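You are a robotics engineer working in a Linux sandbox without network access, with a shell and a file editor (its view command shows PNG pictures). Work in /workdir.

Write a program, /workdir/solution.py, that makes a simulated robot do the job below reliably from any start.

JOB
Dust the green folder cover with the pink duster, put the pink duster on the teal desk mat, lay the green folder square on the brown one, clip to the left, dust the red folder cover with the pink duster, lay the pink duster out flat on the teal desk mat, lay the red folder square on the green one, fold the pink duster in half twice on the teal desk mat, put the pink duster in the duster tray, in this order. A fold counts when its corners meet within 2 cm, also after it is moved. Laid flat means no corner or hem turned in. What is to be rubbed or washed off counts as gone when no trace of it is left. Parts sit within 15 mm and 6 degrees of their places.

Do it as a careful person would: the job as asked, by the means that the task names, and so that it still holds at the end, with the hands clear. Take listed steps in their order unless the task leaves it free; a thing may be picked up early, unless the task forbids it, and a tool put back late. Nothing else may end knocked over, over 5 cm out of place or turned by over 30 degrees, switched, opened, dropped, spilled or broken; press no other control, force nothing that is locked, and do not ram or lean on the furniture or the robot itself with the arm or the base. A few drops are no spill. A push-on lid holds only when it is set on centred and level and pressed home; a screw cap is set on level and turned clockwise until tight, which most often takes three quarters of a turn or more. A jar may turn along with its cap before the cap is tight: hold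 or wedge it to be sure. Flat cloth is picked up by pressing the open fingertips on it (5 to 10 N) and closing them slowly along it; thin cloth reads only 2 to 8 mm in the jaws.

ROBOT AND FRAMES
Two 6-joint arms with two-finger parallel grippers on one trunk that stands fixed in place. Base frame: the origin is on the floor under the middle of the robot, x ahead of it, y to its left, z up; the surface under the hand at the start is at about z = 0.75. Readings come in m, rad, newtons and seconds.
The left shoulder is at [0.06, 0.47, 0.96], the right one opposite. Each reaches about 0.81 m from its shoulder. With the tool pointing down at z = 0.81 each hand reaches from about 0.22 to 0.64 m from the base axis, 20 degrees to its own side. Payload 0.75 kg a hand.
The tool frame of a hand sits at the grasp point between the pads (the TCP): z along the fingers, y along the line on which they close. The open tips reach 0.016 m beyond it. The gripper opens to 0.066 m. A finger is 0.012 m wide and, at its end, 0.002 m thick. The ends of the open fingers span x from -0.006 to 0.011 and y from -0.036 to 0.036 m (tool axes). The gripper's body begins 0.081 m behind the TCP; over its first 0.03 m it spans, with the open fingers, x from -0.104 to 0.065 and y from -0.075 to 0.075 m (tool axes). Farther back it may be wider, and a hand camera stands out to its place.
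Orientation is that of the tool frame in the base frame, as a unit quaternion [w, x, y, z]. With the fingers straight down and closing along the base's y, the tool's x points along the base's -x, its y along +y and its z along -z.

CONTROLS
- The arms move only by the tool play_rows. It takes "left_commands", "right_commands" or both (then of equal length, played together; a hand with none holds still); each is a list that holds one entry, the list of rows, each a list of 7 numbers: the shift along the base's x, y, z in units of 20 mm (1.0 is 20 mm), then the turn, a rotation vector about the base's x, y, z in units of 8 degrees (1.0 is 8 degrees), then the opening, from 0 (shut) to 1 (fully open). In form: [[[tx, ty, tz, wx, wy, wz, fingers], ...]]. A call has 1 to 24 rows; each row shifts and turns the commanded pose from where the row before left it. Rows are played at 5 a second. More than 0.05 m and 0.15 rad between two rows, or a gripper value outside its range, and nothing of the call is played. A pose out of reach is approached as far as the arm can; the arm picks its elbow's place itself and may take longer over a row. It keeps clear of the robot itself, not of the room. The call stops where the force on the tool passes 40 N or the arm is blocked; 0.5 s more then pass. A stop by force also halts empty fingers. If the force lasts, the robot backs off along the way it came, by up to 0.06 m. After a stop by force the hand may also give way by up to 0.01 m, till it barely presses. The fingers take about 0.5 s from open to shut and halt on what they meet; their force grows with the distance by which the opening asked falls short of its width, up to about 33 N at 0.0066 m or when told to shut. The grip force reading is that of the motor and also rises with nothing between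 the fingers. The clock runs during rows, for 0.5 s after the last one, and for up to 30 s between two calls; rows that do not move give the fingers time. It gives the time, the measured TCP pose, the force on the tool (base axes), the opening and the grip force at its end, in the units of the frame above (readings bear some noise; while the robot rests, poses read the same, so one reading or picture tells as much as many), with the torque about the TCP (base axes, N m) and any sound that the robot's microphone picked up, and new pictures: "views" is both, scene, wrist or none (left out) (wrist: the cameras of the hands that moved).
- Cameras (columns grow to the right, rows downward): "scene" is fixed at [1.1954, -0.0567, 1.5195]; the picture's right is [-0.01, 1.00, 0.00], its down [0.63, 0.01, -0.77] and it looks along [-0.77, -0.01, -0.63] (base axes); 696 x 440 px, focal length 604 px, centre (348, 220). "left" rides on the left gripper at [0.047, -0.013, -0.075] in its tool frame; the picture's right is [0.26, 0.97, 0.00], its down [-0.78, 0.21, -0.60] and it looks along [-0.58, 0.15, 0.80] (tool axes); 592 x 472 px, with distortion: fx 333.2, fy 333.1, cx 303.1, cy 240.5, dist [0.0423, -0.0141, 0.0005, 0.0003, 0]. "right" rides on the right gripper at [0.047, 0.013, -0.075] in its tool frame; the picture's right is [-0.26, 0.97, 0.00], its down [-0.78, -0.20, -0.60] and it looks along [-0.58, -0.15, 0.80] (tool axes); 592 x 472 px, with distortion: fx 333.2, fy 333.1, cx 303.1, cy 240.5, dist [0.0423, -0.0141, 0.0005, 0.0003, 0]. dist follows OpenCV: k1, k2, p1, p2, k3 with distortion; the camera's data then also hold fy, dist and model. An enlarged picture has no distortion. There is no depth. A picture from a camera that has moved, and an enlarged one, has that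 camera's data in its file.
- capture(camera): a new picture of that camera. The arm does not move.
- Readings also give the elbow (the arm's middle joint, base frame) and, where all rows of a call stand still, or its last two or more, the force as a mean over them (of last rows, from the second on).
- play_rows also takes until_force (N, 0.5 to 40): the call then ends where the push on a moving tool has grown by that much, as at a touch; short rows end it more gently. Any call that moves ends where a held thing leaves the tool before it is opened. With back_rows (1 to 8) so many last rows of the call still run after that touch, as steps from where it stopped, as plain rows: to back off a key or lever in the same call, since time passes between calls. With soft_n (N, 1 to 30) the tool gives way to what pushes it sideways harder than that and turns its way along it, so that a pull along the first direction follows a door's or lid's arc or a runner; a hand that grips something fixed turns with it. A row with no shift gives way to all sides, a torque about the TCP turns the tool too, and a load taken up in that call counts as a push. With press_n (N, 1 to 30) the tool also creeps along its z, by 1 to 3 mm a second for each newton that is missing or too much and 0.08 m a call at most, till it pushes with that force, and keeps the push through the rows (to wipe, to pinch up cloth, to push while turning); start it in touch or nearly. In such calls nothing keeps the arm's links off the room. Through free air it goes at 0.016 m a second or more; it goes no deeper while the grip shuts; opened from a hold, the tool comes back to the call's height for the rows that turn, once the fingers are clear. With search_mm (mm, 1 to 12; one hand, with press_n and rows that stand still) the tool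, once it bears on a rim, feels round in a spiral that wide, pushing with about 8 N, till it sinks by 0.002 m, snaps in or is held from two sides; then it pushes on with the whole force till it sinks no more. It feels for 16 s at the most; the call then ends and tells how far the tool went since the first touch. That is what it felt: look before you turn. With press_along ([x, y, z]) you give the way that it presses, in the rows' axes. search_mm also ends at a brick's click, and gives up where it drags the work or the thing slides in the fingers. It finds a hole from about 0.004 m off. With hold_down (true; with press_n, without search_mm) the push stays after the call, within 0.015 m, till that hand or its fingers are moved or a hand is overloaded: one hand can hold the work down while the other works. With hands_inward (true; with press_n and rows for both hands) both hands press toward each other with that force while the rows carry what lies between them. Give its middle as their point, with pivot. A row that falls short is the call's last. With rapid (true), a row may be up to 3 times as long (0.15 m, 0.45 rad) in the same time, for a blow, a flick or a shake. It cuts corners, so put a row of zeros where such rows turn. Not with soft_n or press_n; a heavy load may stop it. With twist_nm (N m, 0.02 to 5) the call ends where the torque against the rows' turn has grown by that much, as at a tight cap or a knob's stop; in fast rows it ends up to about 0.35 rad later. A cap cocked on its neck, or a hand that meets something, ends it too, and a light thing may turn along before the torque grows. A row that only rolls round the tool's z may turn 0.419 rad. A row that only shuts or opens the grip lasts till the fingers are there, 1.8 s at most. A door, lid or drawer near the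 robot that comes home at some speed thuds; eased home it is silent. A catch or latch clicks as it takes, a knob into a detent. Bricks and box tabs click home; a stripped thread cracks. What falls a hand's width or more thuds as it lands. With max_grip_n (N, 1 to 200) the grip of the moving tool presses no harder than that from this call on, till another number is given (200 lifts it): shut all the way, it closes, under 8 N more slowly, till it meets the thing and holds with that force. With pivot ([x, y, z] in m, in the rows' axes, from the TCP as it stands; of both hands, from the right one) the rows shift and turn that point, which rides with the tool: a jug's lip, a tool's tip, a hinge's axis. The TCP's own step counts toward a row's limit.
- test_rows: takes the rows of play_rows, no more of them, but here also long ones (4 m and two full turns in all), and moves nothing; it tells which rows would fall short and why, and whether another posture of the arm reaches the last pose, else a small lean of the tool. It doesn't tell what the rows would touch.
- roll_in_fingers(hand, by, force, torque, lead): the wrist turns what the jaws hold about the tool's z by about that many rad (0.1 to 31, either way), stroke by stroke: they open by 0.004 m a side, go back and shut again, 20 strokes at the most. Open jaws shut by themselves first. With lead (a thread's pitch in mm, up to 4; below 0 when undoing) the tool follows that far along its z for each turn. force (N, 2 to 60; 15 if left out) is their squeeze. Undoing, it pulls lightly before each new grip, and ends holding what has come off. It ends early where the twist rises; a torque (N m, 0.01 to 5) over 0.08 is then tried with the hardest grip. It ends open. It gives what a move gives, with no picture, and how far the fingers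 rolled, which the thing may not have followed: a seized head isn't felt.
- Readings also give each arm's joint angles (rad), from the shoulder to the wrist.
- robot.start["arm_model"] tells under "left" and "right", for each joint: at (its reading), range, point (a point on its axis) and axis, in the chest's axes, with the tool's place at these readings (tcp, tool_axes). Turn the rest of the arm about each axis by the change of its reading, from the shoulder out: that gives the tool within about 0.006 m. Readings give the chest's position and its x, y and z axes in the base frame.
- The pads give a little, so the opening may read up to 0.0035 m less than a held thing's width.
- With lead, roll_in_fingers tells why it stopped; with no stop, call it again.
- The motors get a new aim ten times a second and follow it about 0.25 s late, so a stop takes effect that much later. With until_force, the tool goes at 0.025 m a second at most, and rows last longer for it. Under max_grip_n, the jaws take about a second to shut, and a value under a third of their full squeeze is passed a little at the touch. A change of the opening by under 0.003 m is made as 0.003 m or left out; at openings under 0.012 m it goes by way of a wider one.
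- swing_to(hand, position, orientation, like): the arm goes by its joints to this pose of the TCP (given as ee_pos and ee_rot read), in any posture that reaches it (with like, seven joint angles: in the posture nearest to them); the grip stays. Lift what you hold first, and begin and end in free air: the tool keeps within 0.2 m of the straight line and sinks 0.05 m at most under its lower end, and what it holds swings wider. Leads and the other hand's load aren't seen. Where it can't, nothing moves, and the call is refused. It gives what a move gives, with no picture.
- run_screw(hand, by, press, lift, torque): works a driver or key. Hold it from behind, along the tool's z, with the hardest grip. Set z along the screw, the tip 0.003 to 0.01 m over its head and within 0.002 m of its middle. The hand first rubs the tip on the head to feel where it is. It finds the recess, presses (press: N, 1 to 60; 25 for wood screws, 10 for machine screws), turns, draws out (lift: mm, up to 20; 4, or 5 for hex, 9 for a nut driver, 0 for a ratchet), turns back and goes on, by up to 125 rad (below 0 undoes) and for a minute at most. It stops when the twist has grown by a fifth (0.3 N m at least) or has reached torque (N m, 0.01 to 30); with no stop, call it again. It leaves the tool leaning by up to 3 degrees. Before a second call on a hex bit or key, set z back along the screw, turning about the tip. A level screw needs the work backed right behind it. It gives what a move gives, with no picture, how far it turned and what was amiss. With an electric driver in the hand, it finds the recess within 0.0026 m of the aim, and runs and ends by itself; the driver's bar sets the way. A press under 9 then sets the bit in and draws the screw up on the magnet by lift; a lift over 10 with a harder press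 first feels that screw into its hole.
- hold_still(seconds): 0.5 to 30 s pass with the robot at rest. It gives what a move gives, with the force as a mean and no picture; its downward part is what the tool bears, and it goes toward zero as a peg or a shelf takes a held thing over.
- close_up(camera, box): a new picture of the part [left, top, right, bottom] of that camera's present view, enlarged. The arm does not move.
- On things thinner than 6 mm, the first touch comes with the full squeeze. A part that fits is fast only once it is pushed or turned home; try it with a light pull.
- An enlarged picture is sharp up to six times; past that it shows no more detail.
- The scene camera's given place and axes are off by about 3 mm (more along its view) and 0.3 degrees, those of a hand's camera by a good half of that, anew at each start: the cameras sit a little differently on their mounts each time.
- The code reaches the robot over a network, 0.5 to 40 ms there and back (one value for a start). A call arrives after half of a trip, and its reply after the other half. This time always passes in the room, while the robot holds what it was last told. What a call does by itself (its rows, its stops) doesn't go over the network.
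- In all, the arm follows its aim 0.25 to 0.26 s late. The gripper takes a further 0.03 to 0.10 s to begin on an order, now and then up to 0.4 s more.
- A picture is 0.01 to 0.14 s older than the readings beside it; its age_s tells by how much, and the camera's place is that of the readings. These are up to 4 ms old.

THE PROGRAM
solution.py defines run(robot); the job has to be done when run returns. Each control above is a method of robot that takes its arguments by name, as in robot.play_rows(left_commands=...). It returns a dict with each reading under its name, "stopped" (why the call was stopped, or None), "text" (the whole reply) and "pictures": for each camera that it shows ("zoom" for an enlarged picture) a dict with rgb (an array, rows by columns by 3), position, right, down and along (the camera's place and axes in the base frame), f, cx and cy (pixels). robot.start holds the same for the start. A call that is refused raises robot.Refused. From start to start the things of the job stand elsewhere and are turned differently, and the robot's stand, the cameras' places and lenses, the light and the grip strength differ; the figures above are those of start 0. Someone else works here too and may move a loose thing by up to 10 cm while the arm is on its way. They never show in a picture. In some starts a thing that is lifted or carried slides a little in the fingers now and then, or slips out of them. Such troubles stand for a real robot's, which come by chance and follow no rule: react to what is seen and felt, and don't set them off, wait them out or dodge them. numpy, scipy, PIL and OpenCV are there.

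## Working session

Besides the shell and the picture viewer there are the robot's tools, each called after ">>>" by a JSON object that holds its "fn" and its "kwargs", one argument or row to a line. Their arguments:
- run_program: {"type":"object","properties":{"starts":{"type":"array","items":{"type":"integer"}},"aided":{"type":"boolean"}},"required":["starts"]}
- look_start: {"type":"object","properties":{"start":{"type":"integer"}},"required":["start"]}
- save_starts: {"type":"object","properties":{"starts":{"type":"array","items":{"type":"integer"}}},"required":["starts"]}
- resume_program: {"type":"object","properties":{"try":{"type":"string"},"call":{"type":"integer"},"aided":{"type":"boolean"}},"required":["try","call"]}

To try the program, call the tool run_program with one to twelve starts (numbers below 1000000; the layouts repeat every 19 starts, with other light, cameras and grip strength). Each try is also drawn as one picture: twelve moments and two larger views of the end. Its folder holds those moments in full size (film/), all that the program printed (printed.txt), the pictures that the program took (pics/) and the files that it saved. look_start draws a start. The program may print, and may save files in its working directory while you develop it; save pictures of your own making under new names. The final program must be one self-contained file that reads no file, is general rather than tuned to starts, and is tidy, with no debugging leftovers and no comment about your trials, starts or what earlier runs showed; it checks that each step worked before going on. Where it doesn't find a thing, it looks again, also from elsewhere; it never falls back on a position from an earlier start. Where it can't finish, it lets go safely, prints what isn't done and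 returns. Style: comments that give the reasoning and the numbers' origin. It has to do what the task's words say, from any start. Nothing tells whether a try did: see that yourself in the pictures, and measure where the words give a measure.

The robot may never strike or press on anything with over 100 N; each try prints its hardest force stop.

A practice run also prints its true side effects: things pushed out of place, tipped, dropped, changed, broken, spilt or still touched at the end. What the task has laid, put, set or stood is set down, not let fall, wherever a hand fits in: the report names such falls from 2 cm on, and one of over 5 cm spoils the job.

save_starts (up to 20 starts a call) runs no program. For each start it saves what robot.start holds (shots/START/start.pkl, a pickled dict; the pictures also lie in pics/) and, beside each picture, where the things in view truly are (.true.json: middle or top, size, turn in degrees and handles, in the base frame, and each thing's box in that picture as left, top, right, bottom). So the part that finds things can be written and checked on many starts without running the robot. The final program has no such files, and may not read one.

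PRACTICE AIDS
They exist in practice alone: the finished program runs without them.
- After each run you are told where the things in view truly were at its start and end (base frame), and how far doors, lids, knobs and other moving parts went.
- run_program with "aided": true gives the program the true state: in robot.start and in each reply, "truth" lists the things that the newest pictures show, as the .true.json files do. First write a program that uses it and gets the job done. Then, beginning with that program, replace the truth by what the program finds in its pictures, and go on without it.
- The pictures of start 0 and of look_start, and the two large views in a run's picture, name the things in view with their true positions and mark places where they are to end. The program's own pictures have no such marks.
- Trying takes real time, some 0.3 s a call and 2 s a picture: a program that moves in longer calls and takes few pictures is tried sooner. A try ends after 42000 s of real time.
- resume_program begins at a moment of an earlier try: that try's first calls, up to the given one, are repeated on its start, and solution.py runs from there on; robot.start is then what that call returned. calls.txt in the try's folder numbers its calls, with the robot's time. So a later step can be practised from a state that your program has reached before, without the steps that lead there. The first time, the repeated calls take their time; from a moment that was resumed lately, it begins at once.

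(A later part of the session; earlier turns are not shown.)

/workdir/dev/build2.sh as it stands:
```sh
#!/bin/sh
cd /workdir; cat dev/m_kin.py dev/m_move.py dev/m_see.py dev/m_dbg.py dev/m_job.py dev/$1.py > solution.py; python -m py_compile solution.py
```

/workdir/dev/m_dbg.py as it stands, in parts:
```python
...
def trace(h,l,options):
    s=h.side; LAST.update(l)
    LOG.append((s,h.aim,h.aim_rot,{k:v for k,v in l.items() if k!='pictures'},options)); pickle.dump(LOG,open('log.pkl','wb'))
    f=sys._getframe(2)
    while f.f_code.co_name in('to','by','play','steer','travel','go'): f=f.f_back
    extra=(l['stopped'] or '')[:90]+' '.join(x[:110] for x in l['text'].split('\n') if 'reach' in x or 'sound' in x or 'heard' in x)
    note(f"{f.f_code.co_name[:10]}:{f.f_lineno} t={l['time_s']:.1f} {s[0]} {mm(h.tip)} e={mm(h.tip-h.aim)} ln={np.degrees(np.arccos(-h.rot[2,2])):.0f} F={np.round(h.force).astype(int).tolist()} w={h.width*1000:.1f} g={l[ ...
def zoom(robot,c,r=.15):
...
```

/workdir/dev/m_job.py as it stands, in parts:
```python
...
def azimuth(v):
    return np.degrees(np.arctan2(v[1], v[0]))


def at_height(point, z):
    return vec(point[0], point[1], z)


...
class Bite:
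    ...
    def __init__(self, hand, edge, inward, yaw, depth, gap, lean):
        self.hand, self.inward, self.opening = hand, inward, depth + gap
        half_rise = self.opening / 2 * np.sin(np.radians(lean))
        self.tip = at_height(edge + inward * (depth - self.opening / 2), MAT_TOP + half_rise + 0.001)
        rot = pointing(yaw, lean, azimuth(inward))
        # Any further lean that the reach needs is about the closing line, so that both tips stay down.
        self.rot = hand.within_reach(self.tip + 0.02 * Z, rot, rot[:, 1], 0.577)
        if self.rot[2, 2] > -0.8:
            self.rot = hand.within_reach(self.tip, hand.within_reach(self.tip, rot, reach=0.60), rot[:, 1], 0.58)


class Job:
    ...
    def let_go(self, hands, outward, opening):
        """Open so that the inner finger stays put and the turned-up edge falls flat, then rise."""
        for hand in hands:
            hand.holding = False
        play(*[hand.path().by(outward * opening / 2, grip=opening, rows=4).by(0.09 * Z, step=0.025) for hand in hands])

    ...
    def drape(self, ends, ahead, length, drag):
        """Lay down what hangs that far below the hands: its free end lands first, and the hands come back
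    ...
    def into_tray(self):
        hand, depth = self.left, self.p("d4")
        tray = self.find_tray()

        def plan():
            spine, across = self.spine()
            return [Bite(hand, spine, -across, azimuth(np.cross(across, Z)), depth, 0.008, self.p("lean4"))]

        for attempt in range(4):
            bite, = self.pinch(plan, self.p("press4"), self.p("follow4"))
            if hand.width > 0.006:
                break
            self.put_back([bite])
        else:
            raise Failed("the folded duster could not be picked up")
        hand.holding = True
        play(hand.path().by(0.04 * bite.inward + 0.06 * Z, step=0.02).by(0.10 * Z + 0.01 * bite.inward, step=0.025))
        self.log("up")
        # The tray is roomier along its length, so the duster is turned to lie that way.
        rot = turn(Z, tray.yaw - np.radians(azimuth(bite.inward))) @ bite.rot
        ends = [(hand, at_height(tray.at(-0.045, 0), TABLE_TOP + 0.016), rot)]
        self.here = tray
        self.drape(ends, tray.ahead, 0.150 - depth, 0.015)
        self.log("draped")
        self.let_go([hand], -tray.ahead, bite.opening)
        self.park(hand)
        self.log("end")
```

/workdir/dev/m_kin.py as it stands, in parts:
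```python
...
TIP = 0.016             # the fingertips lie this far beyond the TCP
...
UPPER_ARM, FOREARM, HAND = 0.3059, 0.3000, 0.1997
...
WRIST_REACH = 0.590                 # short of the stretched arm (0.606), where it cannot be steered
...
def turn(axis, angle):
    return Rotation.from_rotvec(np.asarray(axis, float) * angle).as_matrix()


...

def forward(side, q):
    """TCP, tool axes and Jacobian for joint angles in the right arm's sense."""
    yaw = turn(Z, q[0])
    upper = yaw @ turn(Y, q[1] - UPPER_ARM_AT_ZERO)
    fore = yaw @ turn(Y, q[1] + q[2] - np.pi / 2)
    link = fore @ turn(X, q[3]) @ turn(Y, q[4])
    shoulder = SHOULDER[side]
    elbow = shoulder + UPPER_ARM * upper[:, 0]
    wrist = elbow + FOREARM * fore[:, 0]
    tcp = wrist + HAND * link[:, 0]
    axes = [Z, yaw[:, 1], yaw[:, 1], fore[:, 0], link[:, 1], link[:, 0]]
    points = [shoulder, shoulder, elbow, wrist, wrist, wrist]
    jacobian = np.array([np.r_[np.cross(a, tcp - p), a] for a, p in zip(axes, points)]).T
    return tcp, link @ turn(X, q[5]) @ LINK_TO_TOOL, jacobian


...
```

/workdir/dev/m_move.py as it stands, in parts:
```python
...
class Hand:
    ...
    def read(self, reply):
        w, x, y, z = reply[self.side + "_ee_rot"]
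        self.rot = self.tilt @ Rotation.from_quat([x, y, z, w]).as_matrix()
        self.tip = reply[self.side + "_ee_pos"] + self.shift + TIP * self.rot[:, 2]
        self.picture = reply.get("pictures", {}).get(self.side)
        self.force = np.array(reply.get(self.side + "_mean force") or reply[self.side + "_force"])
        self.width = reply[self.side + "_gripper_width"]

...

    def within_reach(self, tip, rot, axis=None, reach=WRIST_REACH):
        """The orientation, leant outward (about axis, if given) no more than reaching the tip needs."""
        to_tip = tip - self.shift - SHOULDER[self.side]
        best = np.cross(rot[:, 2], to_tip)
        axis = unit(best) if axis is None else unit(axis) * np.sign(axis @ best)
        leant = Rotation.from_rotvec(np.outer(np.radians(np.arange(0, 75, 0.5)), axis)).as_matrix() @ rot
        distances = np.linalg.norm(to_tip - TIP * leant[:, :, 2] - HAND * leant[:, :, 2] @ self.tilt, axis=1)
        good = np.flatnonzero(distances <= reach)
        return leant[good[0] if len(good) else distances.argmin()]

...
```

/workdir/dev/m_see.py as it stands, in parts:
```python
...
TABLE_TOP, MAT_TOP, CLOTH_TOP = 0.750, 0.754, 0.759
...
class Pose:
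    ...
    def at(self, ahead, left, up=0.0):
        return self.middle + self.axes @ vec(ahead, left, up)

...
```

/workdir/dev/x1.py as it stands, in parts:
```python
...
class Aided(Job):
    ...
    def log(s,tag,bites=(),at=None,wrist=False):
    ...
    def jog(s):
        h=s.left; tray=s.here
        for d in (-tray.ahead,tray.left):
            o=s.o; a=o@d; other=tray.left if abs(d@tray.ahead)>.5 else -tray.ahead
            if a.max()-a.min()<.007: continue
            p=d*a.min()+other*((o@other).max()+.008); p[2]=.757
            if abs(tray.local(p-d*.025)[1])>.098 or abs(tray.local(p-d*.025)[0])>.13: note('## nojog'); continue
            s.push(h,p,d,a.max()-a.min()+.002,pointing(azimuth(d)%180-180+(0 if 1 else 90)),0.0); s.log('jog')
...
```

```bash
cd /workdir; python - <<'E'
import re
def sub(f,a,b):
    s=open(f).read(); assert s.count(a)==1,(f,a,s.count(a)); open(f,'w').write(s.replace(a,b))
sub('dev/m_move.py','''    def within_reach(self, tip, rot, axis=None, reach=WRIST_REACH):''','''    def within_reach(self, tip, rot, axis=None, margin=0.0):''')
sub('dev/m_move.py','''        distances = np.linalg.norm(to_tip - TIP * leant[:, :, 2] - HAND * leant[:, :, 2] @ self.tilt, axis=1)
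        good = np.flatnonzero(distances <= reach)
        return leant[good[0] if len(good) else distances.argmin()]''','''        spare = spare_reach(to_tip - TIP * leant[:, :, 2] - HAND * leant[:, :, 2] @ self.tilt)
        good = np.flatnonzero(spare >= margin)
        return leant[good[0] if len(good) else spare.argmax()]''')
sub('dev/m_kin.py','''def forward(side, q):''','''def spare_reach(to_wrist):
    """How much farther from the shoulder the wrist could go before the arm is stretched or the
    upper arm comes down to its stop; near there it sinks by 1 rad for each 0.14 m."""
    distance = np.linalg.norm(to_wrist, axis=-1)
    elevation = np.arcsin(to_wrist[..., 2] / distance) + np.arccos(np.minimum(distance / (UPPER_ARM + FOREARM), 1))
    return np.minimum(WRIST_REACH - distance, 0.14 * (elevation - 0.20))


def forward(side, q):''')
sub('dev/m_job.py','rot[:, 1], 0.577)','rot[:, 1], 0.013)')
sub('dev/m_job.py','rot, reach=0.60), rot[:, 1], 0.58)','rot, margin=-0.01), rot[:, 1], 0.01)')
sub('dev/m_job.py','''        rot = turn(Z, tray.yaw - np.radians(azimuth(bite.inward))) @ bite.rot
        ends = [(hand, at_height(tray.at(-0.045, 0), TABLE_TOP + 0.016), rot)]
        self.here = tray
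        self.drape(ends, tray.ahead, 0.150 - depth, 0.015)
        self.log("draped")
        self.let_go([hand], -tray.ahead, bite.opening)''','''        rot = turn(Z, tray.yaw - np.radians(azimuth(-bite.inward)) + np.pi) @ bite.rot
        ends = [(hand, at_height(tray.at(0.045, 0), TABLE_TOP + 0.016), rot)]
        self.here = tray
        self.drape(ends, -tray.ahead, 0.150 - depth, 0.015)
        self.log("draped")
        self.let_go([hand], tray.ahead, bite.opening)''')
sub('dev/m_job.py','tray.yaw - np.radians(azimuth(-bite.inward)) + np.pi','tray.yaw - np.radians(azimuth(-bite.inward))')
sub('dev/m_dbg.py','np.arccos(-h.rot[2,2])','np.arccos(np.clip(-h.rot[2,2],-1,1))')
sub('dev/x1.py','for d in (-tray.ahead,tray.left):','for d in (tray.ahead,tray.left):')
sub('dev/x1.py','other=tray.left if abs(d@tray.ahead)>.5 else -tray.ahead','other=tray.left if abs(d@tray.ahead)>.5 else tray.ahead')
E
sed -n '/def jog/,/^def run/p' dev/x1.py; dev/build2.sh x1; python dev/fake.py 0 10 13 2>&1 | grep -v "push\|park\|let_go"; ls runs/011_start0; grep '^##' runs/011_start0/trace.txt | tail -8
```

```text
    def jog(s):
        h=s.left; tray=s.here
        for d in (tray.ahead,tray.left):
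            o=s.o; a=o@d; other=tray.left if abs(d@tray.ahead)>.5 else tray.ahead
            if a.max()-a.min()<.007: continue
            p=d*a.min()+other*((o@other).max()+.008); p[2]=.757
            if abs(tray.local(p-d*.025)[1])>.098 or abs(tray.local(p-d*.025)[0])>.13: note('## nojog'); continue
            s.push(h,p,d,a.max()-a.min()+.002,pointing(azimuth(d)%180-180+(0 if 1 else 90)),0.0); s.log('jog')
def run(robot):
stack Failed('the green folder does not lie square')
stack Failed('the red folder does not lie square')
0 t 535
    ('r', 'pick_folder', '[]') ([0.34, 0.02, 0.94], [1.0, 0.3, 1.8, 1.1, 0.1, 0.1])
    ('r', 'pick_folder', '[3]') ([0.35, 0.06, 0.93], [1.1, 0.4, 1.7, 3.0, 0.0, -1.7])
    ('r', 'put_folder', '[]') ([0.4, 0.02, 0.99], [0.9, 0.3, 1.7, 0.8, 0.2, 0.5])
    ('r', 'pick_folder', '[5]') ([0.35, 0.09, 0.92], [1.1, 0.5, 1.6, -1.8, 0.0, -3.1])
    ('r', 'put_folder', '[5]') ([0.37, 0.12, 0.87], [1.1, 0.7, 1.4, -1.9, 0.0, -3.0])
    ('r', 'put_folder', '[3]') ([0.37, 0.11, 0.82], [1.1, 0.8, 1.5, -3.0, 0.1, -1.9])
    ('r', 'second_fold', '[]') ([0.54, -0.07, 0.89], [0.6, 0.6, 1.6, 1.1, 0.2, -0.3])
stack Failed('the green folder does not lie square')
dust Failed('the red thing was not found')
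stack Failed('the red thing was not found')
10 t 327
    ('r', 'pick_folder', '[]') ([0.34, 0.02, 0.92], [1.0, 0.4, 1.9, 2.9, 0.2, -1.6])
    ('r', 'put_folder', '[]') ([0.34, 0.01, 0.99], [1.0, 0.2, 1.9, 1.3, 0.1, 0.0])
    ('l', 'first_fold', '[]') ([0.5, -0.1, 0.8], [-0.9, 1.1, 1.0, 0.2, 0.2, 0.4])
    ('l', 'first_fold', '[1]') ([0.54, -0.11, 0.79], [-0.9, 1.2, 0.8, 1.2, 0.0, -0.5])
    ('l', 'first_fold', 'far') ([0.58, -0.11, 0.78], [-0.8, 1.4, 0.5, -1.9, 0.0, 2.6])
    ('l', 'pinch', '[]') ([0.5, -0.12, 0.79], [-1.0, 1.2, 0.9, 0.8, 0.1, -1.8])
    ('l', 'pinch', '[1]') ([0.5, -0.13, 0.77], [-1.0, 1.2, 0.9, 1.9, 0.1, -2.9])
    ('l', 'into_tray', '[1]') ([0.5, -0.17, 0.84], [-1.0, 1.2, 0.7, 2.0, 0.1, -3.0])
    ('l', 'into_tray', '[1, 5]') ([0.5, -0.18, 0.85], [-1.0, 1.3, 0.6, 2.3, 0.1, 3.0])
    ('l', 'into_tray', 'far') ([0.5, -0.19, 0.87], [-1.0, 1.3, 0.5, 2.4, 0.0, 2.9])
    ('l', 'drape', '[]') ([0.49, -0.18, 0.98], [-1.0, 1.0, 0.7, -2.0, 0.1, 1.1])
stack Failed('the green folder does not lie square')
stack Failed('the red folder does not lie square')
13 t 407
    ('r', 'pick_folder', '[]') ([0.42, 0.07, 0.93], [0.9, 0.6, 1.5, 1.1, 0.2, 0.1])
    ('r', 'pick_folder', '[1]') ([0.46, 0.17, 0.79], [1.0, 1.2, 0.8, 1.6, 0.1, -0.4])
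    ('r', 'put_folder', '[]') ([0.46, 0.21, 0.97], [1.0, 1.1, 0.7, 2.4, 0.1, -1.1])
    ('l', 'first_fold', '[]') ([0.64, 0.03, 0.79], [-0.7, 1.1, 0.9, 0.5, 0.2, 0.5])
    ('l', 'first_fold', '[1]') ([0.67, 0.03, 0.79], [-0.6, 1.2, 0.8, 1.6, 0.0, -0.6])
    ('r', 'pinch', '[]') ([0.62, 0.02, 0.9], [0.7, 1.0, 0.9, 0.3, 0.2, 0.3])
    ('r', 'pinch', '[1]') ([0.6, 0.04, 0.77], [0.7, 1.2, 0.9, 1.5, 0.0, -0.9])
    ('r', 'second_fold', '[]') ([0.6, -0.0, 0.83], [0.7, 1.0, 1.2, 2.2, 0.2, -1.6])
calls.txt
film
film.png
log.pkl
pics
printed.txt
solution.py
trace.txt
## after [[404 29 787] [416 25 808] [413 19 800] [399 36 777]] 0.24 0.808
## widths [8.4]
## test [[406 -6 845] [418 -11 867] [413 -17 858] [401 1 835]] 0.21 0.867
## hang [[407 -38 964] [414 -38 988] [410 -49 978] [406 -27 955]] 0.14 0.988
## hang [[396 169 987] [407 164 1009] [401 156 998] [394 183 979]] 0.11 1.009
## laid [[398 321 836] [408 314 862] [404 308 852] [393 322 827]] 0.25 0.862
## end [[395 324 822] [406 340 831] [400 323 836] [388 323 818]] 0.27 0.852
## gaps3 [[-2, -4, -5], [9, 13, 4], [3, -5, 9], [-9, -5, -9]] 25
```

>>> {"fn": "run_program", "kwargs": {
  "starts": [0,1,2,3,6,8,9,10,11,13],
  "aided": true
}}

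```text
start 0: the program ran to its end; ended at 251 s after 200 calls; force stops 2, the hardest at 64 N; side effects: none; picture: runs/012_start0/film.png
truly, at the start (base frame, m): pink duster middle [0.499, -0.087, 0.759], its own corners [[0.365, 0.058, 0.758], [0.364, -0.234, 0.757], [0.633, -0.233, 0.757], [0.633, 0.045, 0.757]], 99% lying open; green folder cover middle [0.439, 0.236, 0.812], turned to -0.0 degrees (shut 0.0, open 182.0); teal desk mat top [0.499, -0.087, 0.754], turned -90.0 degrees; green folder middle [0.444, 0.249, 0.806], turned -92.0 degrees; red folder cover middle [0.44, 0.264, 0.798], turned to -0.0 degrees (shut 0.0, open 182.0); red folder middle [0.446, 0.277, 0.792], turned -93.0 degrees; teal desk mat middle [0.499, -0.087, 0.752], turned -90.0 degrees
truly, at the end (base frame, m): pink duster middle [0.497, -0.083, 0.757], its own corners [[0.355, 0.059, 0.759], [0.363, -0.228, 0.757], [0.631, -0.23, 0.757], [0.62, 0.063, 0.757]], 97% lying open; green folder cover middle [0.444, -0.457, 0.791], turned to -0.0 degrees (shut 0.0, open 182.0); teal desk mat top [0.499, -0.087, 0.754], turned -90.0 degrees; green folder middle [0.45, -0.445, 0.785], turned -99.0 degrees; red folder cover middle [0.415, -0.453, 0.805], turned to -0.0 degrees (shut 0.0, open 182.0); red folder middle [0.419, -0.44, 0.799], turned -86.0 degrees; dust tray top [0.516, 0.328, 0.754], turned -65.0 degrees; brown folder cover middle [0.477, -0.456, 0.777], turned to -0.0 degrees (shut 0.0, open 182.0); brown folder middle [0.481, -0.442, 0.771], turned -90.0 degrees; grey folder cover middle [0.477, -0.44, 0.763], turned to -0.0 degrees (shut 0.0, open 182.0); grey folder middle [0.481, -0.426, 0.757], turned -90.0 degrees; duster tray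 middle [0.516, 0.328, 0.767], turned -65.0 degrees
truly, parts that move: green folder cover turns from 0 (shut) to 182 (open) degrees: -0 at the start, -0 to -0 on the way, -0 at the end; red folder cover turns from 0 (shut) to 182 (open) degrees: -0 at the start, -0 to -0 on the way, -0 at the end; brown folder cover turns from 0 (shut) to 182 (open) degrees: -0 at the start, -0 to -0 on the way, -0 at the end; grey folder cover turns from 0 (shut) to 182 (open) degrees: -0 at the start, -0 to -0 on the way, -0 at the end
dust Failed("the duster's corners could not be picked up")
stack Blocked('stopped in row 14 (right hand): the force on the tool passed its limit at 54 N (t
dust Failed("the duster's corners could not be picked up")
stack Blocked('stopped in row 3 (right hand): the force on the tool passed its limit at 64 N (th
first_fold Failed("the duster's corners could not be picked up")

start 1: the program ran to its end; ended at 235 s after 253 calls; force stops 2, the hardest at 55 N; side effects: none; picture: runs/012_start1/film.png
truly, at the start (base frame, m): pink duster middle [0.489, -0.089, 0.759], its own corners [[0.357, 0.059, 0.758], [0.351, -0.233, 0.757], [0.62, -0.237, 0.757], [0.625, 0.042, 0.757]], 98% lying open; green folder cover middle [0.44, 0.258, 0.812], turned to -0.0 degrees (shut 0.0, open 182.0); teal desk mat top [0.489, -0.088, 0.754], turned -91.0 degrees; green folder middle [0.444, 0.271, 0.806], turned -86.0 degrees; red folder cover middle [0.439, 0.286, 0.798], turned to -0.0 degrees (shut 0.0, open 182.0); red folder middle [0.443, 0.299, 0.792], turned -87.0 degrees; duster tray middle [0.444, 0.284, 0.767], turned -87.0 degrees; teal desk mat middle [0.489, -0.088, 0.752], turned -91.0 degrees
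truly, at the end (base frame, m): pink duster middle [0.485, -0.088, 0.757], its own corners [[0.348, 0.056, 0.76], [0.352, -0.233, 0.757], [0.621, -0.236, 0.757], [0.608, 0.055, 0.757]], 100% lying open; green folder cover middle [0.426, 0.259, 0.812], turned to -0.0 degrees (shut 0.0, open 182.0); teal desk mat top [0.489, -0.088, 0.754], turned -91.0 degrees; green folder middle [0.431, 0.273, 0.806], turned -89.0 degrees; red folder cover middle [0.448, 0.27, 0.798], turned to -0.0 degrees (shut 0.0, open 182.0); red folder middle [0.452, 0.284, 0.792], turned -88.0 degrees; brown folder middle [0.48, -0.425, 0.771], turned -89.0 degrees; brown folder cover middle [0.475, -0.439, 0.777], turned to -0.0 degrees (shut 0.0, open 182.0); grey folder middle [0.48, -0.425, 0.757], turned -90.0 degrees; grey folder cover middle [0.475, -0.439, 0.763], turned to -0.0 degrees (shut 0.0, open 182.0); teal desk mat middle [0.489, -0.088, 0.752], turned -91.0 degrees; duster tray middle [0.457, 0.288, 0.767], turned -91.0 degrees; stationery drawer middle [0.414, 0.0, 0.637], slid to 0.0 (shut 0.0, open 0.27)
truly, parts that move: green folder cover turns from 0 (shut) to 182 (open) degrees: -0 at the start, -0 to 0.2 on the way, -0 at the end; red folder cover turns from 0 (shut) to 182 (open) degrees: -0 at the start, -0 to 39.1 on the way, -0 at the end; brown folder cover turns from 0 (shut) to 182 (open) degrees: -0 at the start, -0 to -0 on the way, -0 at the end; grey folder cover turns from 0 (shut) to 182 (open) degrees: -0 at the start, -0 to -0 on the way, -0 at the end; stationery drawer slides from 0 (shut) to 270 (open) mm: 0 at the start, 0 to 0 on the way, 0 at the end
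stack Blocked('stopped in row 3 (right hand): the force on the tool passed its limit at 55 N (th
stack Blocked('stopped in row 2 (right hand): the force on the tool passed its limit at 40 N (th
first_fold Failed("the duster's corners could not be picked up")

start 2: the program ran to its end; ended at 473 s after 497 calls; force stops 1, the hardest at 40 N; side effects: dust green on the floor; picture: runs/012_start2/film.png
truly, at the start (base frame, m): pink duster middle [0.48, -0.085, 0.759], its own corners [[0.346, 0.06, 0.758], [0.345, -0.232, 0.757], [0.614, -0.231, 0.757], [0.614, 0.047, 0.757]], 98% lying open; green folder cover middle [0.458, 0.258, 0.812], turned to -0.0 degrees (shut 0.0, open 182.0); teal desk mat top [0.48, -0.085, 0.754], turned -90.0 degrees; green folder middle [0.463, 0.272, 0.806], turned -89.0 degrees; red folder cover middle [0.458, 0.286, 0.798], turned to -0.0 degrees (shut 0.0, open 182.0); red folder middle [0.463, 0.3, 0.792], turned -90.0 degrees; teal desk mat middle [0.48, -0.085, 0.752], turned -90.0 degrees; stationery drawer middle [0.414, 0.0, 0.637], slid to 0.0 (shut 0.0, open 0.27); duster tray middle [0.463, 0.284, 0.767], turned -90.0 degrees
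truly, at the end (base frame, m): pink duster middle [0.483, -0.096, 0.757], its own corners [[0.349, 0.05, 0.757], [0.344, -0.24, 0.757], [0.609, -0.244, 0.757], [0.611, 0.052, 0.759]], 100% lying open; teal desk mat top [0.48, -0.085, 0.754], turned -90.0 degrees; green folder middle [0.044, 0.675, 0.007], turned 96.0 degrees; red folder cover middle [0.454, 0.254, 0.798], turned to -0.0 degrees (shut 0.0, open 182.0); red folder middle [0.459, 0.267, 0.792], turned -92.0 degrees; brown folder middle [0.48, -0.425, 0.771], turned -89.0 degrees; teal desk mat middle [0.48, -0.085, 0.752], turned -90.0 degrees; grey folder middle [0.48, -0.425, 0.757], turned -90.0 degrees; brown folder cover middle [0.475, -0.439, 0.777], turned to -0.0 degrees (shut 0.0, open 182.0); grey folder cover middle [0.475, -0.439, 0.763], turned to -0.0 degrees (shut 0.0, open 182.0); duster tray middle [0.464, 0.285, 0.767], turned -89.0 degrees; stationery drawer middle [0.414, 0.0, 0.637], slid to 0.0 (shut 0.0, open 0.27)
truly, parts that move: green folder cover turns from 0 (shut) to 182 (open) degrees: -0 at the start, -0 to -0 on the way, -0 at the end; red folder cover turns from 0 (shut) to 182 (open) degrees: -0 at the start, -0 to -0 on the way, -0 at the end; stationery drawer slides from 0 (shut) to 270 (open) mm: 0 at the start, 0 to 0 on the way, 0 at the end; brown folder cover turns from 0 (shut) to 182 (open) degrees: -0 at the start, -0 to -0 on the way, -0 at the end; grey folder cover turns from 0 (shut) to 182 (open) degrees: -0 at the start, -0 to -0 on the way, -0 at the end
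stack Blocked('stopped in row 2 (right hand): the force on the tool passed its limit at 40 N (th
dust Failed("the duster's corners could not be picked up")
stack KeyError('centre')
first_fold Failed("the duster's corners could not be picked up")

start 3: the program ran to its end; ended at 209 s after 169 calls; force stops 0; side effects: none; picture: runs/012_start3/film.png
truly, at the start (base frame, m): pink duster middle [0.441, -0.138, 0.759], its own corners [[0.302, 0.002, 0.758], [0.312, -0.29, 0.757], [0.581, -0.279, 0.757], [0.57, -0.001, 0.757]], 98% lying open; green folder cover middle [0.432, 0.202, 0.812], turned to -0.0 degrees (shut 0.0, open 182.0); teal desk mat top [0.441, -0.138, 0.754], turned -88.0 degrees; green folder middle [0.436, 0.216, 0.806], turned -85.0 degrees; red folder cover middle [0.43, 0.23, 0.798], turned to -0.0 degrees (shut 0.0, open 182.0); red folder middle [0.434, 0.244, 0.792], turned -86.0 degrees; teal desk mat middle [0.441, -0.138, 0.752], turned -88.0 degrees; index card middle [0.66, 0.27, 0.751], turned -87.0 degrees
truly, at the end (base frame, m): pink duster middle [0.465, 0.276, 0.769], its own corners [[0.381, 0.323, 0.768], [0.39, 0.334, 0.769], [0.423, 0.336, 0.757], [0.405, 0.328, 0.78]], 25% lying open; green folder cover middle [0.424, -0.487, 0.791], turned to -0.0 degrees (shut 0.0, open 182.0); teal desk mat top [0.441, -0.138, 0.754], turned -88.0 degrees; green folder middle [0.429, -0.474, 0.785], turned -91.0 degrees; red folder cover middle [0.425, -0.492, 0.805], turned to -0.0 degrees (shut 0.0, open 182.0); red folder middle [0.43, -0.479, 0.799], turned -92.0 degrees; dust tray top [0.487, 0.232, 0.754], turned -87.0 degrees; duster tray middle [0.487, 0.232, 0.767], turned -87.0 degrees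; index card middle [0.684, 0.271, 0.751], turned -88.0 degrees; brown folder cover middle [0.425, -0.489, 0.777], turned to -0.0 degrees (shut 0.0, open 182.0); brown folder middle [0.43, -0.475, 0.771], turned -89.0 degrees; grey folder cover middle [0.425, -0.489, 0.763], turned to -0.0 degrees (shut 0.0, open 182.0); grey folder middle [0.43, -0.475, 0.757], turned -90.0 degrees; rubber stamp middle [0.76, 0.28, 0.789], turned -85.0 degrees; teal desk mat middle [0.441, -0.138, 0.752], turned -88.0 degrees; stationery drawer middle [0.364, -0.05, 0.637], slid to 0.0 (shut 0.0, open 0.27)
truly, parts that move: green folder cover turns from 0 (shut) to 182 (open) degrees: -0 at the start, -0 to 1 on the way, -0 at the end; red folder cover turns from 0 (shut) to 182 (open) degrees: -0 at the start, -0 to 0.5 on the way, -0 at the end; brown folder cover turns from 0 (shut) to 182 (open) degrees: -0 at the start, -0 to -0 on the way, -0 at the end; grey folder cover turns from 0 (shut) to 182 (open) degrees: -0 at the start, -0 to -0 on the way, -0 at the end; stationery drawer slides from 0 (shut) to 270 (open) mm: 0 at the start, 0 to 0 on the way, 0 at the end

start 6: the program ran to its end; ended at 233 s after 226 calls; force stops 2, the hardest at 57 N; side effects: none; picture: runs/012_start6/film.png
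truly, at the start (base frame, m): pink duster middle [0.458, -0.195, 0.759], its own corners [[0.322, -0.052, 0.758], [0.326, -0.343, 0.757], [0.595, -0.338, 0.757], [0.59, -0.06, 0.757]], 99% lying open; green folder cover middle [0.406, 0.157, 0.812], turned to -0.0 degrees (shut 0.0, open 182.0); teal desk mat top [0.458, -0.195, 0.754], turned -89.0 degrees; green folder middle [0.411, 0.171, 0.806], turned -91.0 degrees; red folder cover middle [0.407, 0.185, 0.798], turned to -0.0 degrees (shut 0.0, open 182.0); red folder middle [0.413, 0.199, 0.792], turned -92.0 degrees; duster tray middle [0.412, 0.183, 0.767], turned -92.0 degrees; teal desk mat middle [0.458, -0.195, 0.752], turned -89.0 degrees
truly, at the end (base frame, m): pink duster middle [0.39, 0.162, 0.813], its own corners [[0.303, 0.215, 0.81], [0.302, 0.202, 0.802], [0.324, 0.22, 0.802], [0.334, 0.229, 0.826]], 26% lying open; green folder cover middle [0.382, -0.558, 0.791], turned to -0.0 degrees (shut 0.0, open 182.0); teal desk mat top [0.458, -0.195, 0.754], turned -89.0 degrees; green folder middle [0.386, -0.544, 0.785], turned -87.0 degrees; red folder cover middle [0.426, 0.152, 0.798], turned to -0.0 degrees (shut 0.0, open 182.0); red folder middle [0.432, 0.165, 0.792], turned -94.0 degrees; brown folder middle [0.43, -0.526, 0.771], turned -90.0 degrees; brown folder cover middle [0.425, -0.54, 0.777], turned to -0.0 degrees (shut 0.0, open 182.0); grey folder middle [0.43, -0.526, 0.757], turned -90.0 degrees; grey folder cover middle [0.425, -0.539, 0.763], turned to -0.0 degrees (shut 0.0, open 182.0); teal desk mat middle [0.458, -0.195, 0.752], turned -89.0 degrees; duster tray middle [0.427, 0.156, 0.767], turned -95.0 degrees
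truly, parts that move: green folder cover turns from 0 (shut) to 182 (open) degrees: -0 at the start, -0 to -0 on the way, -0 at the end; red folder cover turns from 0 (shut) to 182 (open) degrees: -0 at the start, -0 to 32.1 on the way, -0 at the end; brown folder cover turns from 0 (shut) to 182 (open) degrees: -0 at the start, -0 to -0 on the way, -0 at the end; grey folder cover turns from 0 (shut) to 182 (open) degrees: -0 at the start, -0 to -0 on the way, -0 at the end; black-spined folder cover turns from 0 (shut) to 182 (open) degrees: -0 at the start, -0 to -0 on the way, -0 at the end
stack Blocked("stopped in row 4 (right hand): the force on the tool passed its limit at 57 N (th
stack Failed('the folder is not in the jaws')
into_tray Blocked('stopped in row 2 (left hand): the force on the tool passed its limit at 40 N (the

start 8: the program ran to its end; ended at 138 s after 98 calls; force stops 3, the hardest at 40 N; side effects: none; picture: runs/012_start8/film.png
truly, at the start (base frame, m): pink duster middle [0.497, -0.086, 0.759], its own corners [[0.362, 0.058, 0.758], [0.363, -0.234, 0.757], [0.633, -0.23, 0.757], [0.63, 0.048, 0.757]], 98% lying open; green folder cover middle [0.435, 0.213, 0.812], turned to -0.0 degrees (shut 0.0, open 182.0); teal desk mat top [0.497, -0.086, 0.754], turned -90.0 degrees; green folder middle [0.439, 0.227, 0.806], turned -86.0 degrees; red folder cover middle [0.434, 0.241, 0.798], turned to -0.0 degrees (shut 0.0, open 182.0); red folder middle [0.438, 0.255, 0.792], turned -87.0 degrees; teal desk mat middle [0.497, -0.086, 0.752], turned -90.0 degrees; duster tray middle [0.438, 0.239, 0.767], turned -87.0 degrees; brown folder middle [0.48, -0.425, 0.771], turned -89.0 degrees; grey folder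 middle [0.48, -0.425, 0.757], turned -90.0 degrees
truly, at the end (base frame, m): pink duster middle [0.417, 0.168, 0.823], its own corners [[0.552, 0.29, 0.816], [0.385, 0.112, 0.851], [0.305, 0.084, 0.772], [0.478, 0.196, 0.816]], 46% lying open; green folder cover middle [0.496, 0.196, 0.812], turned to -0.0 degrees (shut 0.0, open 182.0); teal desk mat top [0.497, -0.086, 0.754], turned -90.0 degrees; green folder middle [0.498, 0.21, 0.806], turned -81.0 degrees; red folder cover middle [0.507, 0.241, 0.798], turned to -0.0 degrees (shut 0.0, open 182.0); red folder middle [0.508, 0.255, 0.792], turned -75.0 degrees; brown folder cover middle [0.475, -0.439, 0.777], turned to -0.0 degrees (shut 0.0, open 182.0); brown folder middle [0.48, -0.425, 0.771], turned -89.0 degrees; grey folder cover middle [0.475, -0.439, 0.763], turned to -0.0 degrees (shut 0.0, open 182.0); grey folder middle [0.48, -0.425, 0.757], turned -90.0 degrees; duster tray middle [0.499, 0.24, 0.767], turned -78.0 degrees
truly, parts that move: green folder cover turns from 0 (shut) to 182 (open) degrees: -0 at the start, -0 to -0 on the way, -0 at the end; red folder cover turns from 0 (shut) to 182 (open) degrees: -0 at the start, -0 to -0 on the way, -0 at the end; brown folder cover turns from 0 (shut) to 182 (open) degrees: -0 at the start, -0 to -0 on the way, -0 at the end; grey folder cover turns from 0 (shut) to 182 (open) degrees: -0 at the start, -0 to -0 on the way, -0 at the end
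stack Blocked('stopped in row 2 (right hand): the force on the tool passed its limit at 40 N (th
dust Slipped('what was held slipped out of the fingers')
stack Blocked('stopped in row 2 (left hand): the force on the tool passed its limit at 40 N (the
first_fold Blocked('stopped in row 5 (left hand): the force on the tool passed its limit at 40 N (the

start 9: the program ran to its end; ended at 240 s after 227 calls; force stops 1, the hardest at 48 N; side effects: none; picture: runs/012_start9/film.png
truly, at the start (base frame, m): pink duster middle [0.449, -0.194, 0.759], its own corners [[0.31, -0.054, 0.758], [0.319, -0.345, 0.757], [0.588, -0.335, 0.757], [0.578, -0.057, 0.757]], 98% lying open; green folder cover middle [0.447, 0.15, 0.812], turned to -0.0 degrees (shut 0.0, open 182.0); teal desk mat top [0.449, -0.194, 0.754], turned -88.0 degrees; green folder middle [0.451, 0.164, 0.806], turned -85.0 degrees; red folder cover middle [0.445, 0.178, 0.798], turned to -0.0 degrees (shut 0.0, open 182.0); red folder middle [0.448, 0.192, 0.792], turned -86.0 degrees; teal desk mat middle [0.449, -0.194, 0.752], turned -88.0 degrees
truly, at the end (base frame, m): pink duster middle [0.365, -0.174, 0.76], its own corners [[0.292, -0.035, 0.763], [0.316, -0.321, 0.765], [0.314, -0.326, 0.759], [0.29, -0.04, 0.758]], 52% lying open; green folder cover middle [0.418, -0.48, 0.805], turned to -0.0 degrees (shut 0.0, open 182.0); teal desk mat top [0.449, -0.194, 0.754], turned -88.0 degrees; green folder middle [0.426, -0.467, 0.799], turned -101.0 degrees; red folder cover middle [0.427, -0.545, 0.791], turned to -0.0 degrees (shut 0.0, open 182.0); red folder middle [0.432, -0.532, 0.785], turned -92.0 degrees; dust tray top [0.449, 0.174, 0.754], turned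 -87.0 degrees; brown folder middle [0.43, -0.53, 0.771], turned -90.0 degrees; brown folder cover middle [0.425, -0.543, 0.777], turned to -0.0 degrees (shut 0.0, open 182.0); grey folder middle [0.43, -0.526, 0.757], turned -90.0 degrees; grey folder cover middle [0.426, -0.539, 0.763], turned to -0.0 degrees (shut 0.0, open 182.0); duster tray middle [0.449, 0.174, 0.767], turned -87.0 degrees; teal desk mat middle [0.449, -0.194, 0.752], turned -88.0 degrees
truly, parts that move: green folder cover turns from 0 (shut) to 182 (open) degrees: -0 at the start, -0 to -0 on the way, -0 at the end; red folder cover turns from 0 (shut) to 182 (open) degrees: -0 at the start, -0 to 46.8 on the way, -0 at the end; brown folder cover turns from 0 (shut) to 182 (open) degrees: -0 at the start, -0 to -0 on the way, -0 at the end; grey folder cover turns from 0 (shut) to 182 (open) degrees: -0 at the start, -0 to -0 on the way, -0 at the end
stack Blocked('stopped in row 15 (right hand): the force on the tool passed its limit at 48 N (t
stack KeyError('centre')
second_fold Failed("the folded duster's end could not be picked up")

start 10: the program ran to its end; ended at 309 s after 295 calls; force stops 3, the hardest at 63 N; side effects: none; picture: runs/012_start10/film.png
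truly, at the start (base frame, m): pink duster middle [0.444, -0.244, 0.759], its own corners [[0.304, -0.105, 0.758], [0.316, -0.396, 0.757], [0.585, -0.383, 0.757], [0.572, -0.105, 0.757]], 99% lying open; green folder cover middle [0.381, 0.088, 0.812], turned to -0.0 degrees (shut 0.0, open 182.0); teal desk mat top [0.444, -0.243, 0.754], turned -88.0 degrees; green folder middle [0.385, 0.102, 0.806], turned -89.0 degrees; red folder cover middle [0.381, 0.116, 0.798], turned to -0.0 degrees (shut 0.0, open 182.0); red folder middle [0.385, 0.13, 0.792], turned -90.0 degrees; duster tray middle [0.385, 0.114, 0.767], turned -90.0 degrees; teal desk mat middle [0.444, -0.243, 0.752], turned -88.0 degrees; index card middle [0.66, 0.17, 0.751], turned -87.0 degrees
truly, at the end (base frame, m): pink duster middle [0.399, -0.679, 0.79], its own corners [[0.459, -0.643, 0.781], [0.396, -0.529, 0.781], [0.294, -0.687, 0.781], [0.372, -0.66, 0.798]], 31% lying open; green folder cover middle [0.38, -0.601, 0.806], turned to -0.0 degrees (shut 0.0, open 182.0); teal desk mat top [0.444, -0.243, 0.754], turned -88.0 degrees; green folder middle [0.383, -0.587, 0.798], turned -83.0 degrees; red folder cover middle [0.383, 0.096, 0.798], turned to -0.0 degrees (shut 0.0, open 182.0); red folder middle [0.388, 0.109, 0.792], turned -91.0 degrees; grey folder middle [0.431, -0.579, 0.757], turned -91.0 degrees; brown folder middle [0.422, -0.606, 0.771], turned -100.0 degrees; teal desk mat middle [0.444, -0.243, 0.752], turned -88.0 degrees; grey folder cover middle [0.426, -0.592, 0.763], turned to -0.0 degrees (shut 0.0, open 182.0); brown folder cover middle [0.416, -0.618, 0.777], turned to -0.0 degrees (shut 0.0, open 182.0)
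truly, parts that move: green folder cover turns from 0 (shut) to 182 (open) degrees: -0 at the start, -0 to -0 on the way, -0 at the end; red folder cover turns from 0 (shut) to 182 (open) degrees: -0 at the start, -0 to -0 on the way, -0 at the end; brown folder cover turns from 0 (shut) to 182 (open) degrees: -0 at the start, -0 to -0 on the way, -0 at the end; grey folder cover turns from 0 (shut) to 182 (open) degrees: -0 at the start, -0 to -0 on the way, -0 at the end; black-spined folder cover turns from 0 (shut) to 182 (open) degrees: -0 at the start, -0 to -0 on the way, -0 at the end
dust Slipped('what was held slipped out of the fingers')
stack Blocked("stopped in row 4 (right hand): the force on the tool passed its limit at 63 N (th
dust Blocked('stopped in row 2 (left hand): the force on the tool passed its limit at 40 N (the
stack KeyError('centre')
first_fold Blocked('stopped in row 2 (right hand): the force on the tool passed its limit at 43 N (th

start 11: the program crashed; ended at 162 s after 126 calls; force stops 3, the hardest at 40 N; side effects: dust green on the floor; picture: runs/012_start11/film.png
truly, at the start (base frame, m): pink duster middle [0.48, -0.085, 0.759], its own corners [[0.346, 0.06, 0.758], [0.345, -0.232, 0.757], [0.614, -0.23, 0.757], [0.614, 0.048, 0.757]], 98% lying open; green folder cover middle [0.499, 0.243, 0.812], turned to -0.0 degrees (shut 0.0, open 182.0); teal desk mat top [0.48, -0.085, 0.754], turned -90.0 degrees; green folder middle [0.504, 0.257, 0.806], turned -90.0 degrees; red folder cover middle [0.499, 0.272, 0.798], turned to -0.0 degrees (shut 0.0, open 182.0); red folder middle [0.504, 0.285, 0.792], turned -91.0 degrees; teal desk mat middle [0.48, -0.085, 0.752], turned -90.0 degrees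; duster tray middle [0.504, 0.269, 0.767], turned -91.0 degrees; stationery drawer middle [0.414, 0.0, 0.637], slid to 0.0 (shut 0.0, open 0.27)
truly, at the end (base frame, m): pink duster middle [0.515, 0.715, 0.24], its own corners [[0.514, 0.646, 0.12], [0.634, 0.764, 0.292], [0.459, 0.785, 0.132], [0.48, 0.599, 0.231]], 24% lying open; green folder cover middle [0.422, 0.643, 0.165], turned to -0.0 degrees (shut 0.0, open 182.0); teal desk mat top [0.48, -0.085, 0.754], turned -90.0 degrees; green folder middle [0.42, 0.629, 0.172], turned 98.0 degrees; red folder cover middle [0.5, 0.249, 0.798], turned to -0.0 degrees (shut 0.0, open 182.0); red folder middle [0.505, 0.263, 0.792], turned -92.0 degrees; dust tray top [0.502, 0.271, 0.754], turned -92.0 degrees; teal desk mat middle [0.48, -0.085, 0.752], turned -90.0 degrees; index card middle [0.71, 0.32, 0.751], turned -87.0 degrees; rubber stamp middle [0.81, 0.33, 0.789], turned -85.0 degrees
truly, parts that move: green folder cover turns from 0 (shut) to 182 (open) degrees: -0 at the start, -0 to -0 on the way, -0 at the end; red folder cover turns from 0 (shut) to 182 (open) degrees: -0 at the start, -0 to -0 on the way, -0 at the end; stationery drawer slides from 0 (shut) to 270 (open) mm: 0 at the start, 0 to 0 on the way, 0 at the end; brown folder cover turns from 0 (shut) to 182 (open) degrees: -0 at the start, -0 to -0 on the way, -0 at the end; grey folder cover turns from 0 (shut) to 182 (open) degrees: -0 at the start, -0 to -0 on the way, -0 at the end
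stack Blocked('stopped in row 2 (right hand): the force on the tool passed its limit at 40 N (th
dust Slipped('what was held slipped out of the fingers')
stack Failed('the folder is not in the jaws')
first_fold Blocked('stopped in row 5 (right hand): the force on the tool passed its limit at 40 N (th
Traceback (most recent call last):
  File "solution.py", line 974, in step
    try: f(*a); return True
         ~^^^^
  File "solution.py", line 829, in first_fold
    self.take_near_corners()
    ~~~~~~~~~~~~~~~~~~~~~~^^
  File "solution.py", line 648, in take_near_corners
    self.pinch(plan, 6 + attempt)
    ~~~~~~~~~~^^^^^^^^^^^^^^^^^^^
  File "solution.py", line 610, in pinch
    play(*[b.hand.path().to(b.tip + 0.05 * Z, b.rot, b.opening, step=0.025) for b in bites])
    ~~~~^^^^^^^^^^^^^^^^^^^^^^^^^^^^^^^^^^^^^^^^^^^^^^^^^^^^^^^^^^^^^^^^^^^^^^^^^^^^^^^^^^^^
  File "solution.py", line 221, in play
    raise Blocked(stop)
<run_path>.Blocked: stopped in row 5 (right hand): the force on the tool passed its limit at 40 N (the readings are from after the stop); the commanded pose is now the measured one

During handling of the above exception, another exception occurred:

Traceback (most recent call last):
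  File "solution.py", line 989, in run
    step(j.first_fold,np.clip(-.125-j.mat.middle[1],-.04,.03)) and step(j.second_fold) and step(j.into_tray) and step(j.jog)
    ~~~~^^^^^^^^^^^^^^^^^^^^^^^^^^^^^^^^^^^^^^^^^^^^^^^^^^^^^^
  File "solution.py", line 978, in step
    play(*[h.path().to(grip=JAW) for h in j.hands]); j.park()
    ~~~~^^^^^^^^^^^^^^^^^^^^^^^^^^^^^^^^^^^^^^^^^^^
  File "solution.py", line 221, in play
    raise Blocked(stop)
<run_path>.Blocked: stopped in row 1 (right hand): the force on the tool passed its limit at 40 N (the readings are from after the stop); the commanded pose is now the measured one

start 13: the program ran to its end; ended at 134 s after 103 calls; force stops 2, the hardest at 48 N; side effects: dust green on the floor; picture: runs/012_start13/film.png
truly, at the start (base frame, m): pink duster middle [0.555, -0.09, 0.759], its own corners [[0.417, 0.052, 0.758], [0.425, -0.24, 0.757], [0.694, -0.231, 0.757], [0.685, 0.047, 0.757]], 98% lying open; green folder cover middle [0.494, 0.242, 0.812], turned to -0.0 degrees (shut 0.0, open 182.0); teal desk mat top [0.556, -0.089, 0.754], turned -88.0 degrees; green folder middle [0.499, 0.256, 0.806], turned -90.0 degrees; red folder cover middle [0.494, 0.27, 0.798], turned to -0.0 degrees (shut 0.0, open 182.0); red folder middle [0.499, 0.284, 0.792], turned -91.0 degrees; teal desk mat middle [0.556, -0.089, 0.752], turned -88.0 degrees; duster tray middle [0.499, 0.268, 0.767], turned -91.0 degrees; stationery drawer middle [0.464, 0.0, 0.637], slid to 0.0 (shut 0.0, open 0.27)
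truly, at the end (base frame, m): pink duster middle [0.474, -0.211, 0.767], its own corners [[0.418, -0.296, 0.766], [0.417, -0.276, 0.763], [0.415, -0.281, 0.757], [0.413, -0.279, 0.776]], 28% lying open; teal desk mat top [0.556, -0.089, 0.754], turned -88.0 degrees; red folder cover middle [0.488, 0.242, 0.798], turned to -0.0 degrees (shut 0.0, open 182.0); red folder middle [0.494, 0.255, 0.792], turned -94.0 degrees; brown folder cover middle [0.533, -0.453, 0.777], turned to -0.0 degrees (shut 0.0, open 182.0); grey folder cover middle [0.525, -0.439, 0.763], turned to -0.0 degrees (shut 0.0, open 182.0); brown folder middle [0.537, -0.439, 0.771], turned -86.0 degrees; grey folder middle [0.53, -0.426, 0.757], turned -90.0 degrees; duster tray middle [0.499, 0.269, 0.767], turned -92.0 degrees
truly, parts that move: green folder cover turns from 0 (shut) to 182 (open) degrees: -0 at the start, -0 to -0 on the way, -0 at the end; red folder cover turns from 0 (shut) to 182 (open) degrees: -0 at the start, -0 to -0 on the way, -0 at the end; stationery drawer slides from 0 (shut) to 270 (open) mm: 0 at the start, 0 to 0 on the way, 0 at the end; brown folder cover turns from 0 (shut) to 182 (open) degrees: -0 at the start, -0 to -0 on the way, -0 at the end; grey folder cover turns from 0 (shut) to 182 (open) degrees: -0 at the start, -0 to -0 on the way, -0 at the end
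stack Blocked('stopped in row 2 (right hand): the force on the tool passed its limit at 48 N (th
stack KeyError('centre')
into_tray Blocked('stopped in row 7 (left hand): the force on the tool passed its limit at 41 N (the
```

```bash
cd /workdir; head -60 runs/012_start0/trace.txt | cut -c1-170
```

```text
park:584 t=2.5 l [300 399 1021] e=[0 -1 1] ln=1 F=[6 -2 3] w=66.0 g=0 
park:584 t=2.5 r [299 -399 1027] e=[-1 1 7] ln=2 F=[6 2 2] w=66.0 g=0 
## find teal [512, -83, 754] 0.2 0.5
###  dust ('green', 0.813)
## find teal [506, -81, 754] -0.1 0.53
## find green [452, 250, 813] -1.3 0.6
## look [[365 58 758] [364 -234 757] [633 -233 757] [633 45 757]] 0.99 0.778
pinch:606 t=5.8 l [371 40 868] e=[-1 2 0] ln=8 F=[1 -2 2] w=66.0 g=0 
pinch:606 t=5.8 r [370 -217 876] e=[-1 -2 8] ln=7 F=[2 0 4] w=66.0 g=0 
# cal left 82 [5, 7, 2] [-0.1  1.  -1.8]
# cal right 87 [6, 13, 2] [-0.1 -2.1  1.1]
## look [[365 58 758] [364 -234 757] [633 -233 757] [633 45 757]] 0.99 0.778
pinch:610 t=7.0 l [372 42 808] e=[0 4 1] ln=8 F=[1 -1 3] w=32.1 g=0 
pinch:610 t=7.0 r [368 -214 817] e=[-3 0 9] ln=7 F=[1 1 3] w=31.7 g=0 
pinch:611 t=8.3 l [371 38 780] e=[-1 4 1] ln=9 F=[0 1 2] w=32.1 g=0 
pinch:611 t=8.3 r [373 -216 779] e=[-1 -2 8] ln=9 F=[2 1 3] w=31.7 g=0 
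pinch:612 t=9.4 l [372 38 760] e=[0 4 1] ln=9 F=[3 -2 10] w=32.1 g=0 
pinch:612 t=9.4 r [371 -214 760] e=[-1 -3 8] ln=9 F=[2 1 4] w=31.7 g=0 
# off down left [0, 0, 3] w 32.1
# off down right [0, 0, 3] w 31.7
pinch:615 t=17.2 l [373 37 760] e=[1 3 0] ln=10 F=[0 1 9] w=5.5 g=27 
pinch:615 t=17.2 r [371 -214 758] e=[-2 -2 6] ln=9 F=[-1 -1 10] w=0.2 g=3 
# off shut left [1, -1, 2] w 5.5
# off shut right [-1, 0, 1] w 0.2
## shut [[363 58 757] [363 -234 755] [632 -234 757] [630 48 757]] 0.99 0.777
pinch:621 t=18.9 l [376 44 784] e=[0 0 0] ln=9 F=[4 -6 0] w=2.6 g=33 stopped in row 4 (right hand): the held thing left the tool; the commanded pose is now the
pinch:621 t=18.9 r [371 -219 792] e=[0 0 0] ln=8 F=[0 -2 -1] w=0.0 g=0 stopped in row 4 (right hand): the held thing left the tool; the commanded pose is now the
# off lifted left [4, 6, 27] w 2.6
# off lifted right [0, -5, 35] w 0.0
## lifted [[370 64 779] [363 -232 757] [632 -234 757] [625 54 757]] 0.99 0.781
## look [[370 64 779] [363 -232 757] [632 -234 757] [625 54 757]] 0.99 0.781
pinch:606 t=20.5 r [376 -210 872] e=[4 2 5] ln=10 F=[2 1 3] w=66.0 g=0 
# cal right 92 [0, 0, 3] [-0.1 -0.   0.1]
## look [[370 64 778] [363 -232 757] [632 -234 757] [625 54 757]] 0.99 0.781
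pinch:610 t=21.7 r [376 -211 813] e=[4 1 5] ln=10 F=[2 0 2] w=34.8 g=0 
pinch:611 t=22.8 r [371 -213 779] e=[3 0 4] ln=9 F=[0 -1 2] w=34.8 g=0 
pinch:612 t=23.9 r [371 -213 761] e=[2 -1 4] ln=9 F=[0 -1 6] w=35.0 g=0 
# off down right [-1, -1, 3] w 35.0
## down [[370 65 778] [363 -232 757] [632 -234 757] [625 54 757]] 0.99 0.781
pinch:615 t=31.5 r [371 -212 761] e=[2 0 4] ln=9 F=[-4 -4 10] w=0.0 g=16 
# off shut right [-1, 0, 3] w 0.0
## shut [[370 65 778] [362 -232 755] [632 -233 757] [625 54 757]] 0.99 0.781
pinch:621 t=32.8 r [376 -214 799] e=[-7 -2 -7] ln=7 F=[-1 0 -5] w=0.0 g=16 
# off lifted right [4, -1, 41] w 0.0
## lifted [[370 65 778] [363 -232 757] [632 -233 757] [625 54 757]] 0.99 0.781
## look [[370 65 778] [363 -232 757] [632 -233 757] [625 54 757]] 0.99 0.781
pinch:606 t=34.4 r [377 -211 874] e=[3 1 6] ln=9 F=[2 1 3] w=66.0 g=0 
# cal right 93 [0, 0, 0] [-0.1  0.1 -0. ]
## look [[370 65 778] [363 -232 757] [632 -233 757] [625 54 757]] 0.99 0.781
pinch:610 t=35.6 r [377 -211 814] e=[3 1 6] ln=10 F=[1 0 4] w=38.1 g=0 
pinch:611 t=36.7 r [373 -212 781] e=[3 1 7] ln=9 F=[2 1 2] w=38.1 g=0 
pinch:612 t=37.8 r [373 -213 762] e=[3 1 8] ln=9 F=[-3 -4 7] w=37.6 g=0 
# off down right [0, 0, 4] w 37.6
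## down [[370 65 778] [362 -232 757] [632 -233 757] [625 54 757]] 0.99 0.781
pinch:615 t=41.1 r [372 -211 761] e=[2 3 7] ln=9 F=[-3 -3 11] w=0.0 g=23 
# off shut right [-2, 1, 3] w 0.0
## shut [[369 65 778] [363 -231 755] [632 -233 757] [625 54 757]] 0.99 0.781
pinch:621 t=43.0 r [377 -212 798] e=[0 0 0] ln=8 F=[1 2 0] w=0.0 g=23 stopped in row 4 (right hand): the held thing left the tool; the commanded pose is now the
# off lifted right [4, 0, 40] w 0.0
## lifted [[370 65 778] [363 -232 757] [632 -233 757] [625 54 757]] 0.99 0.781
```

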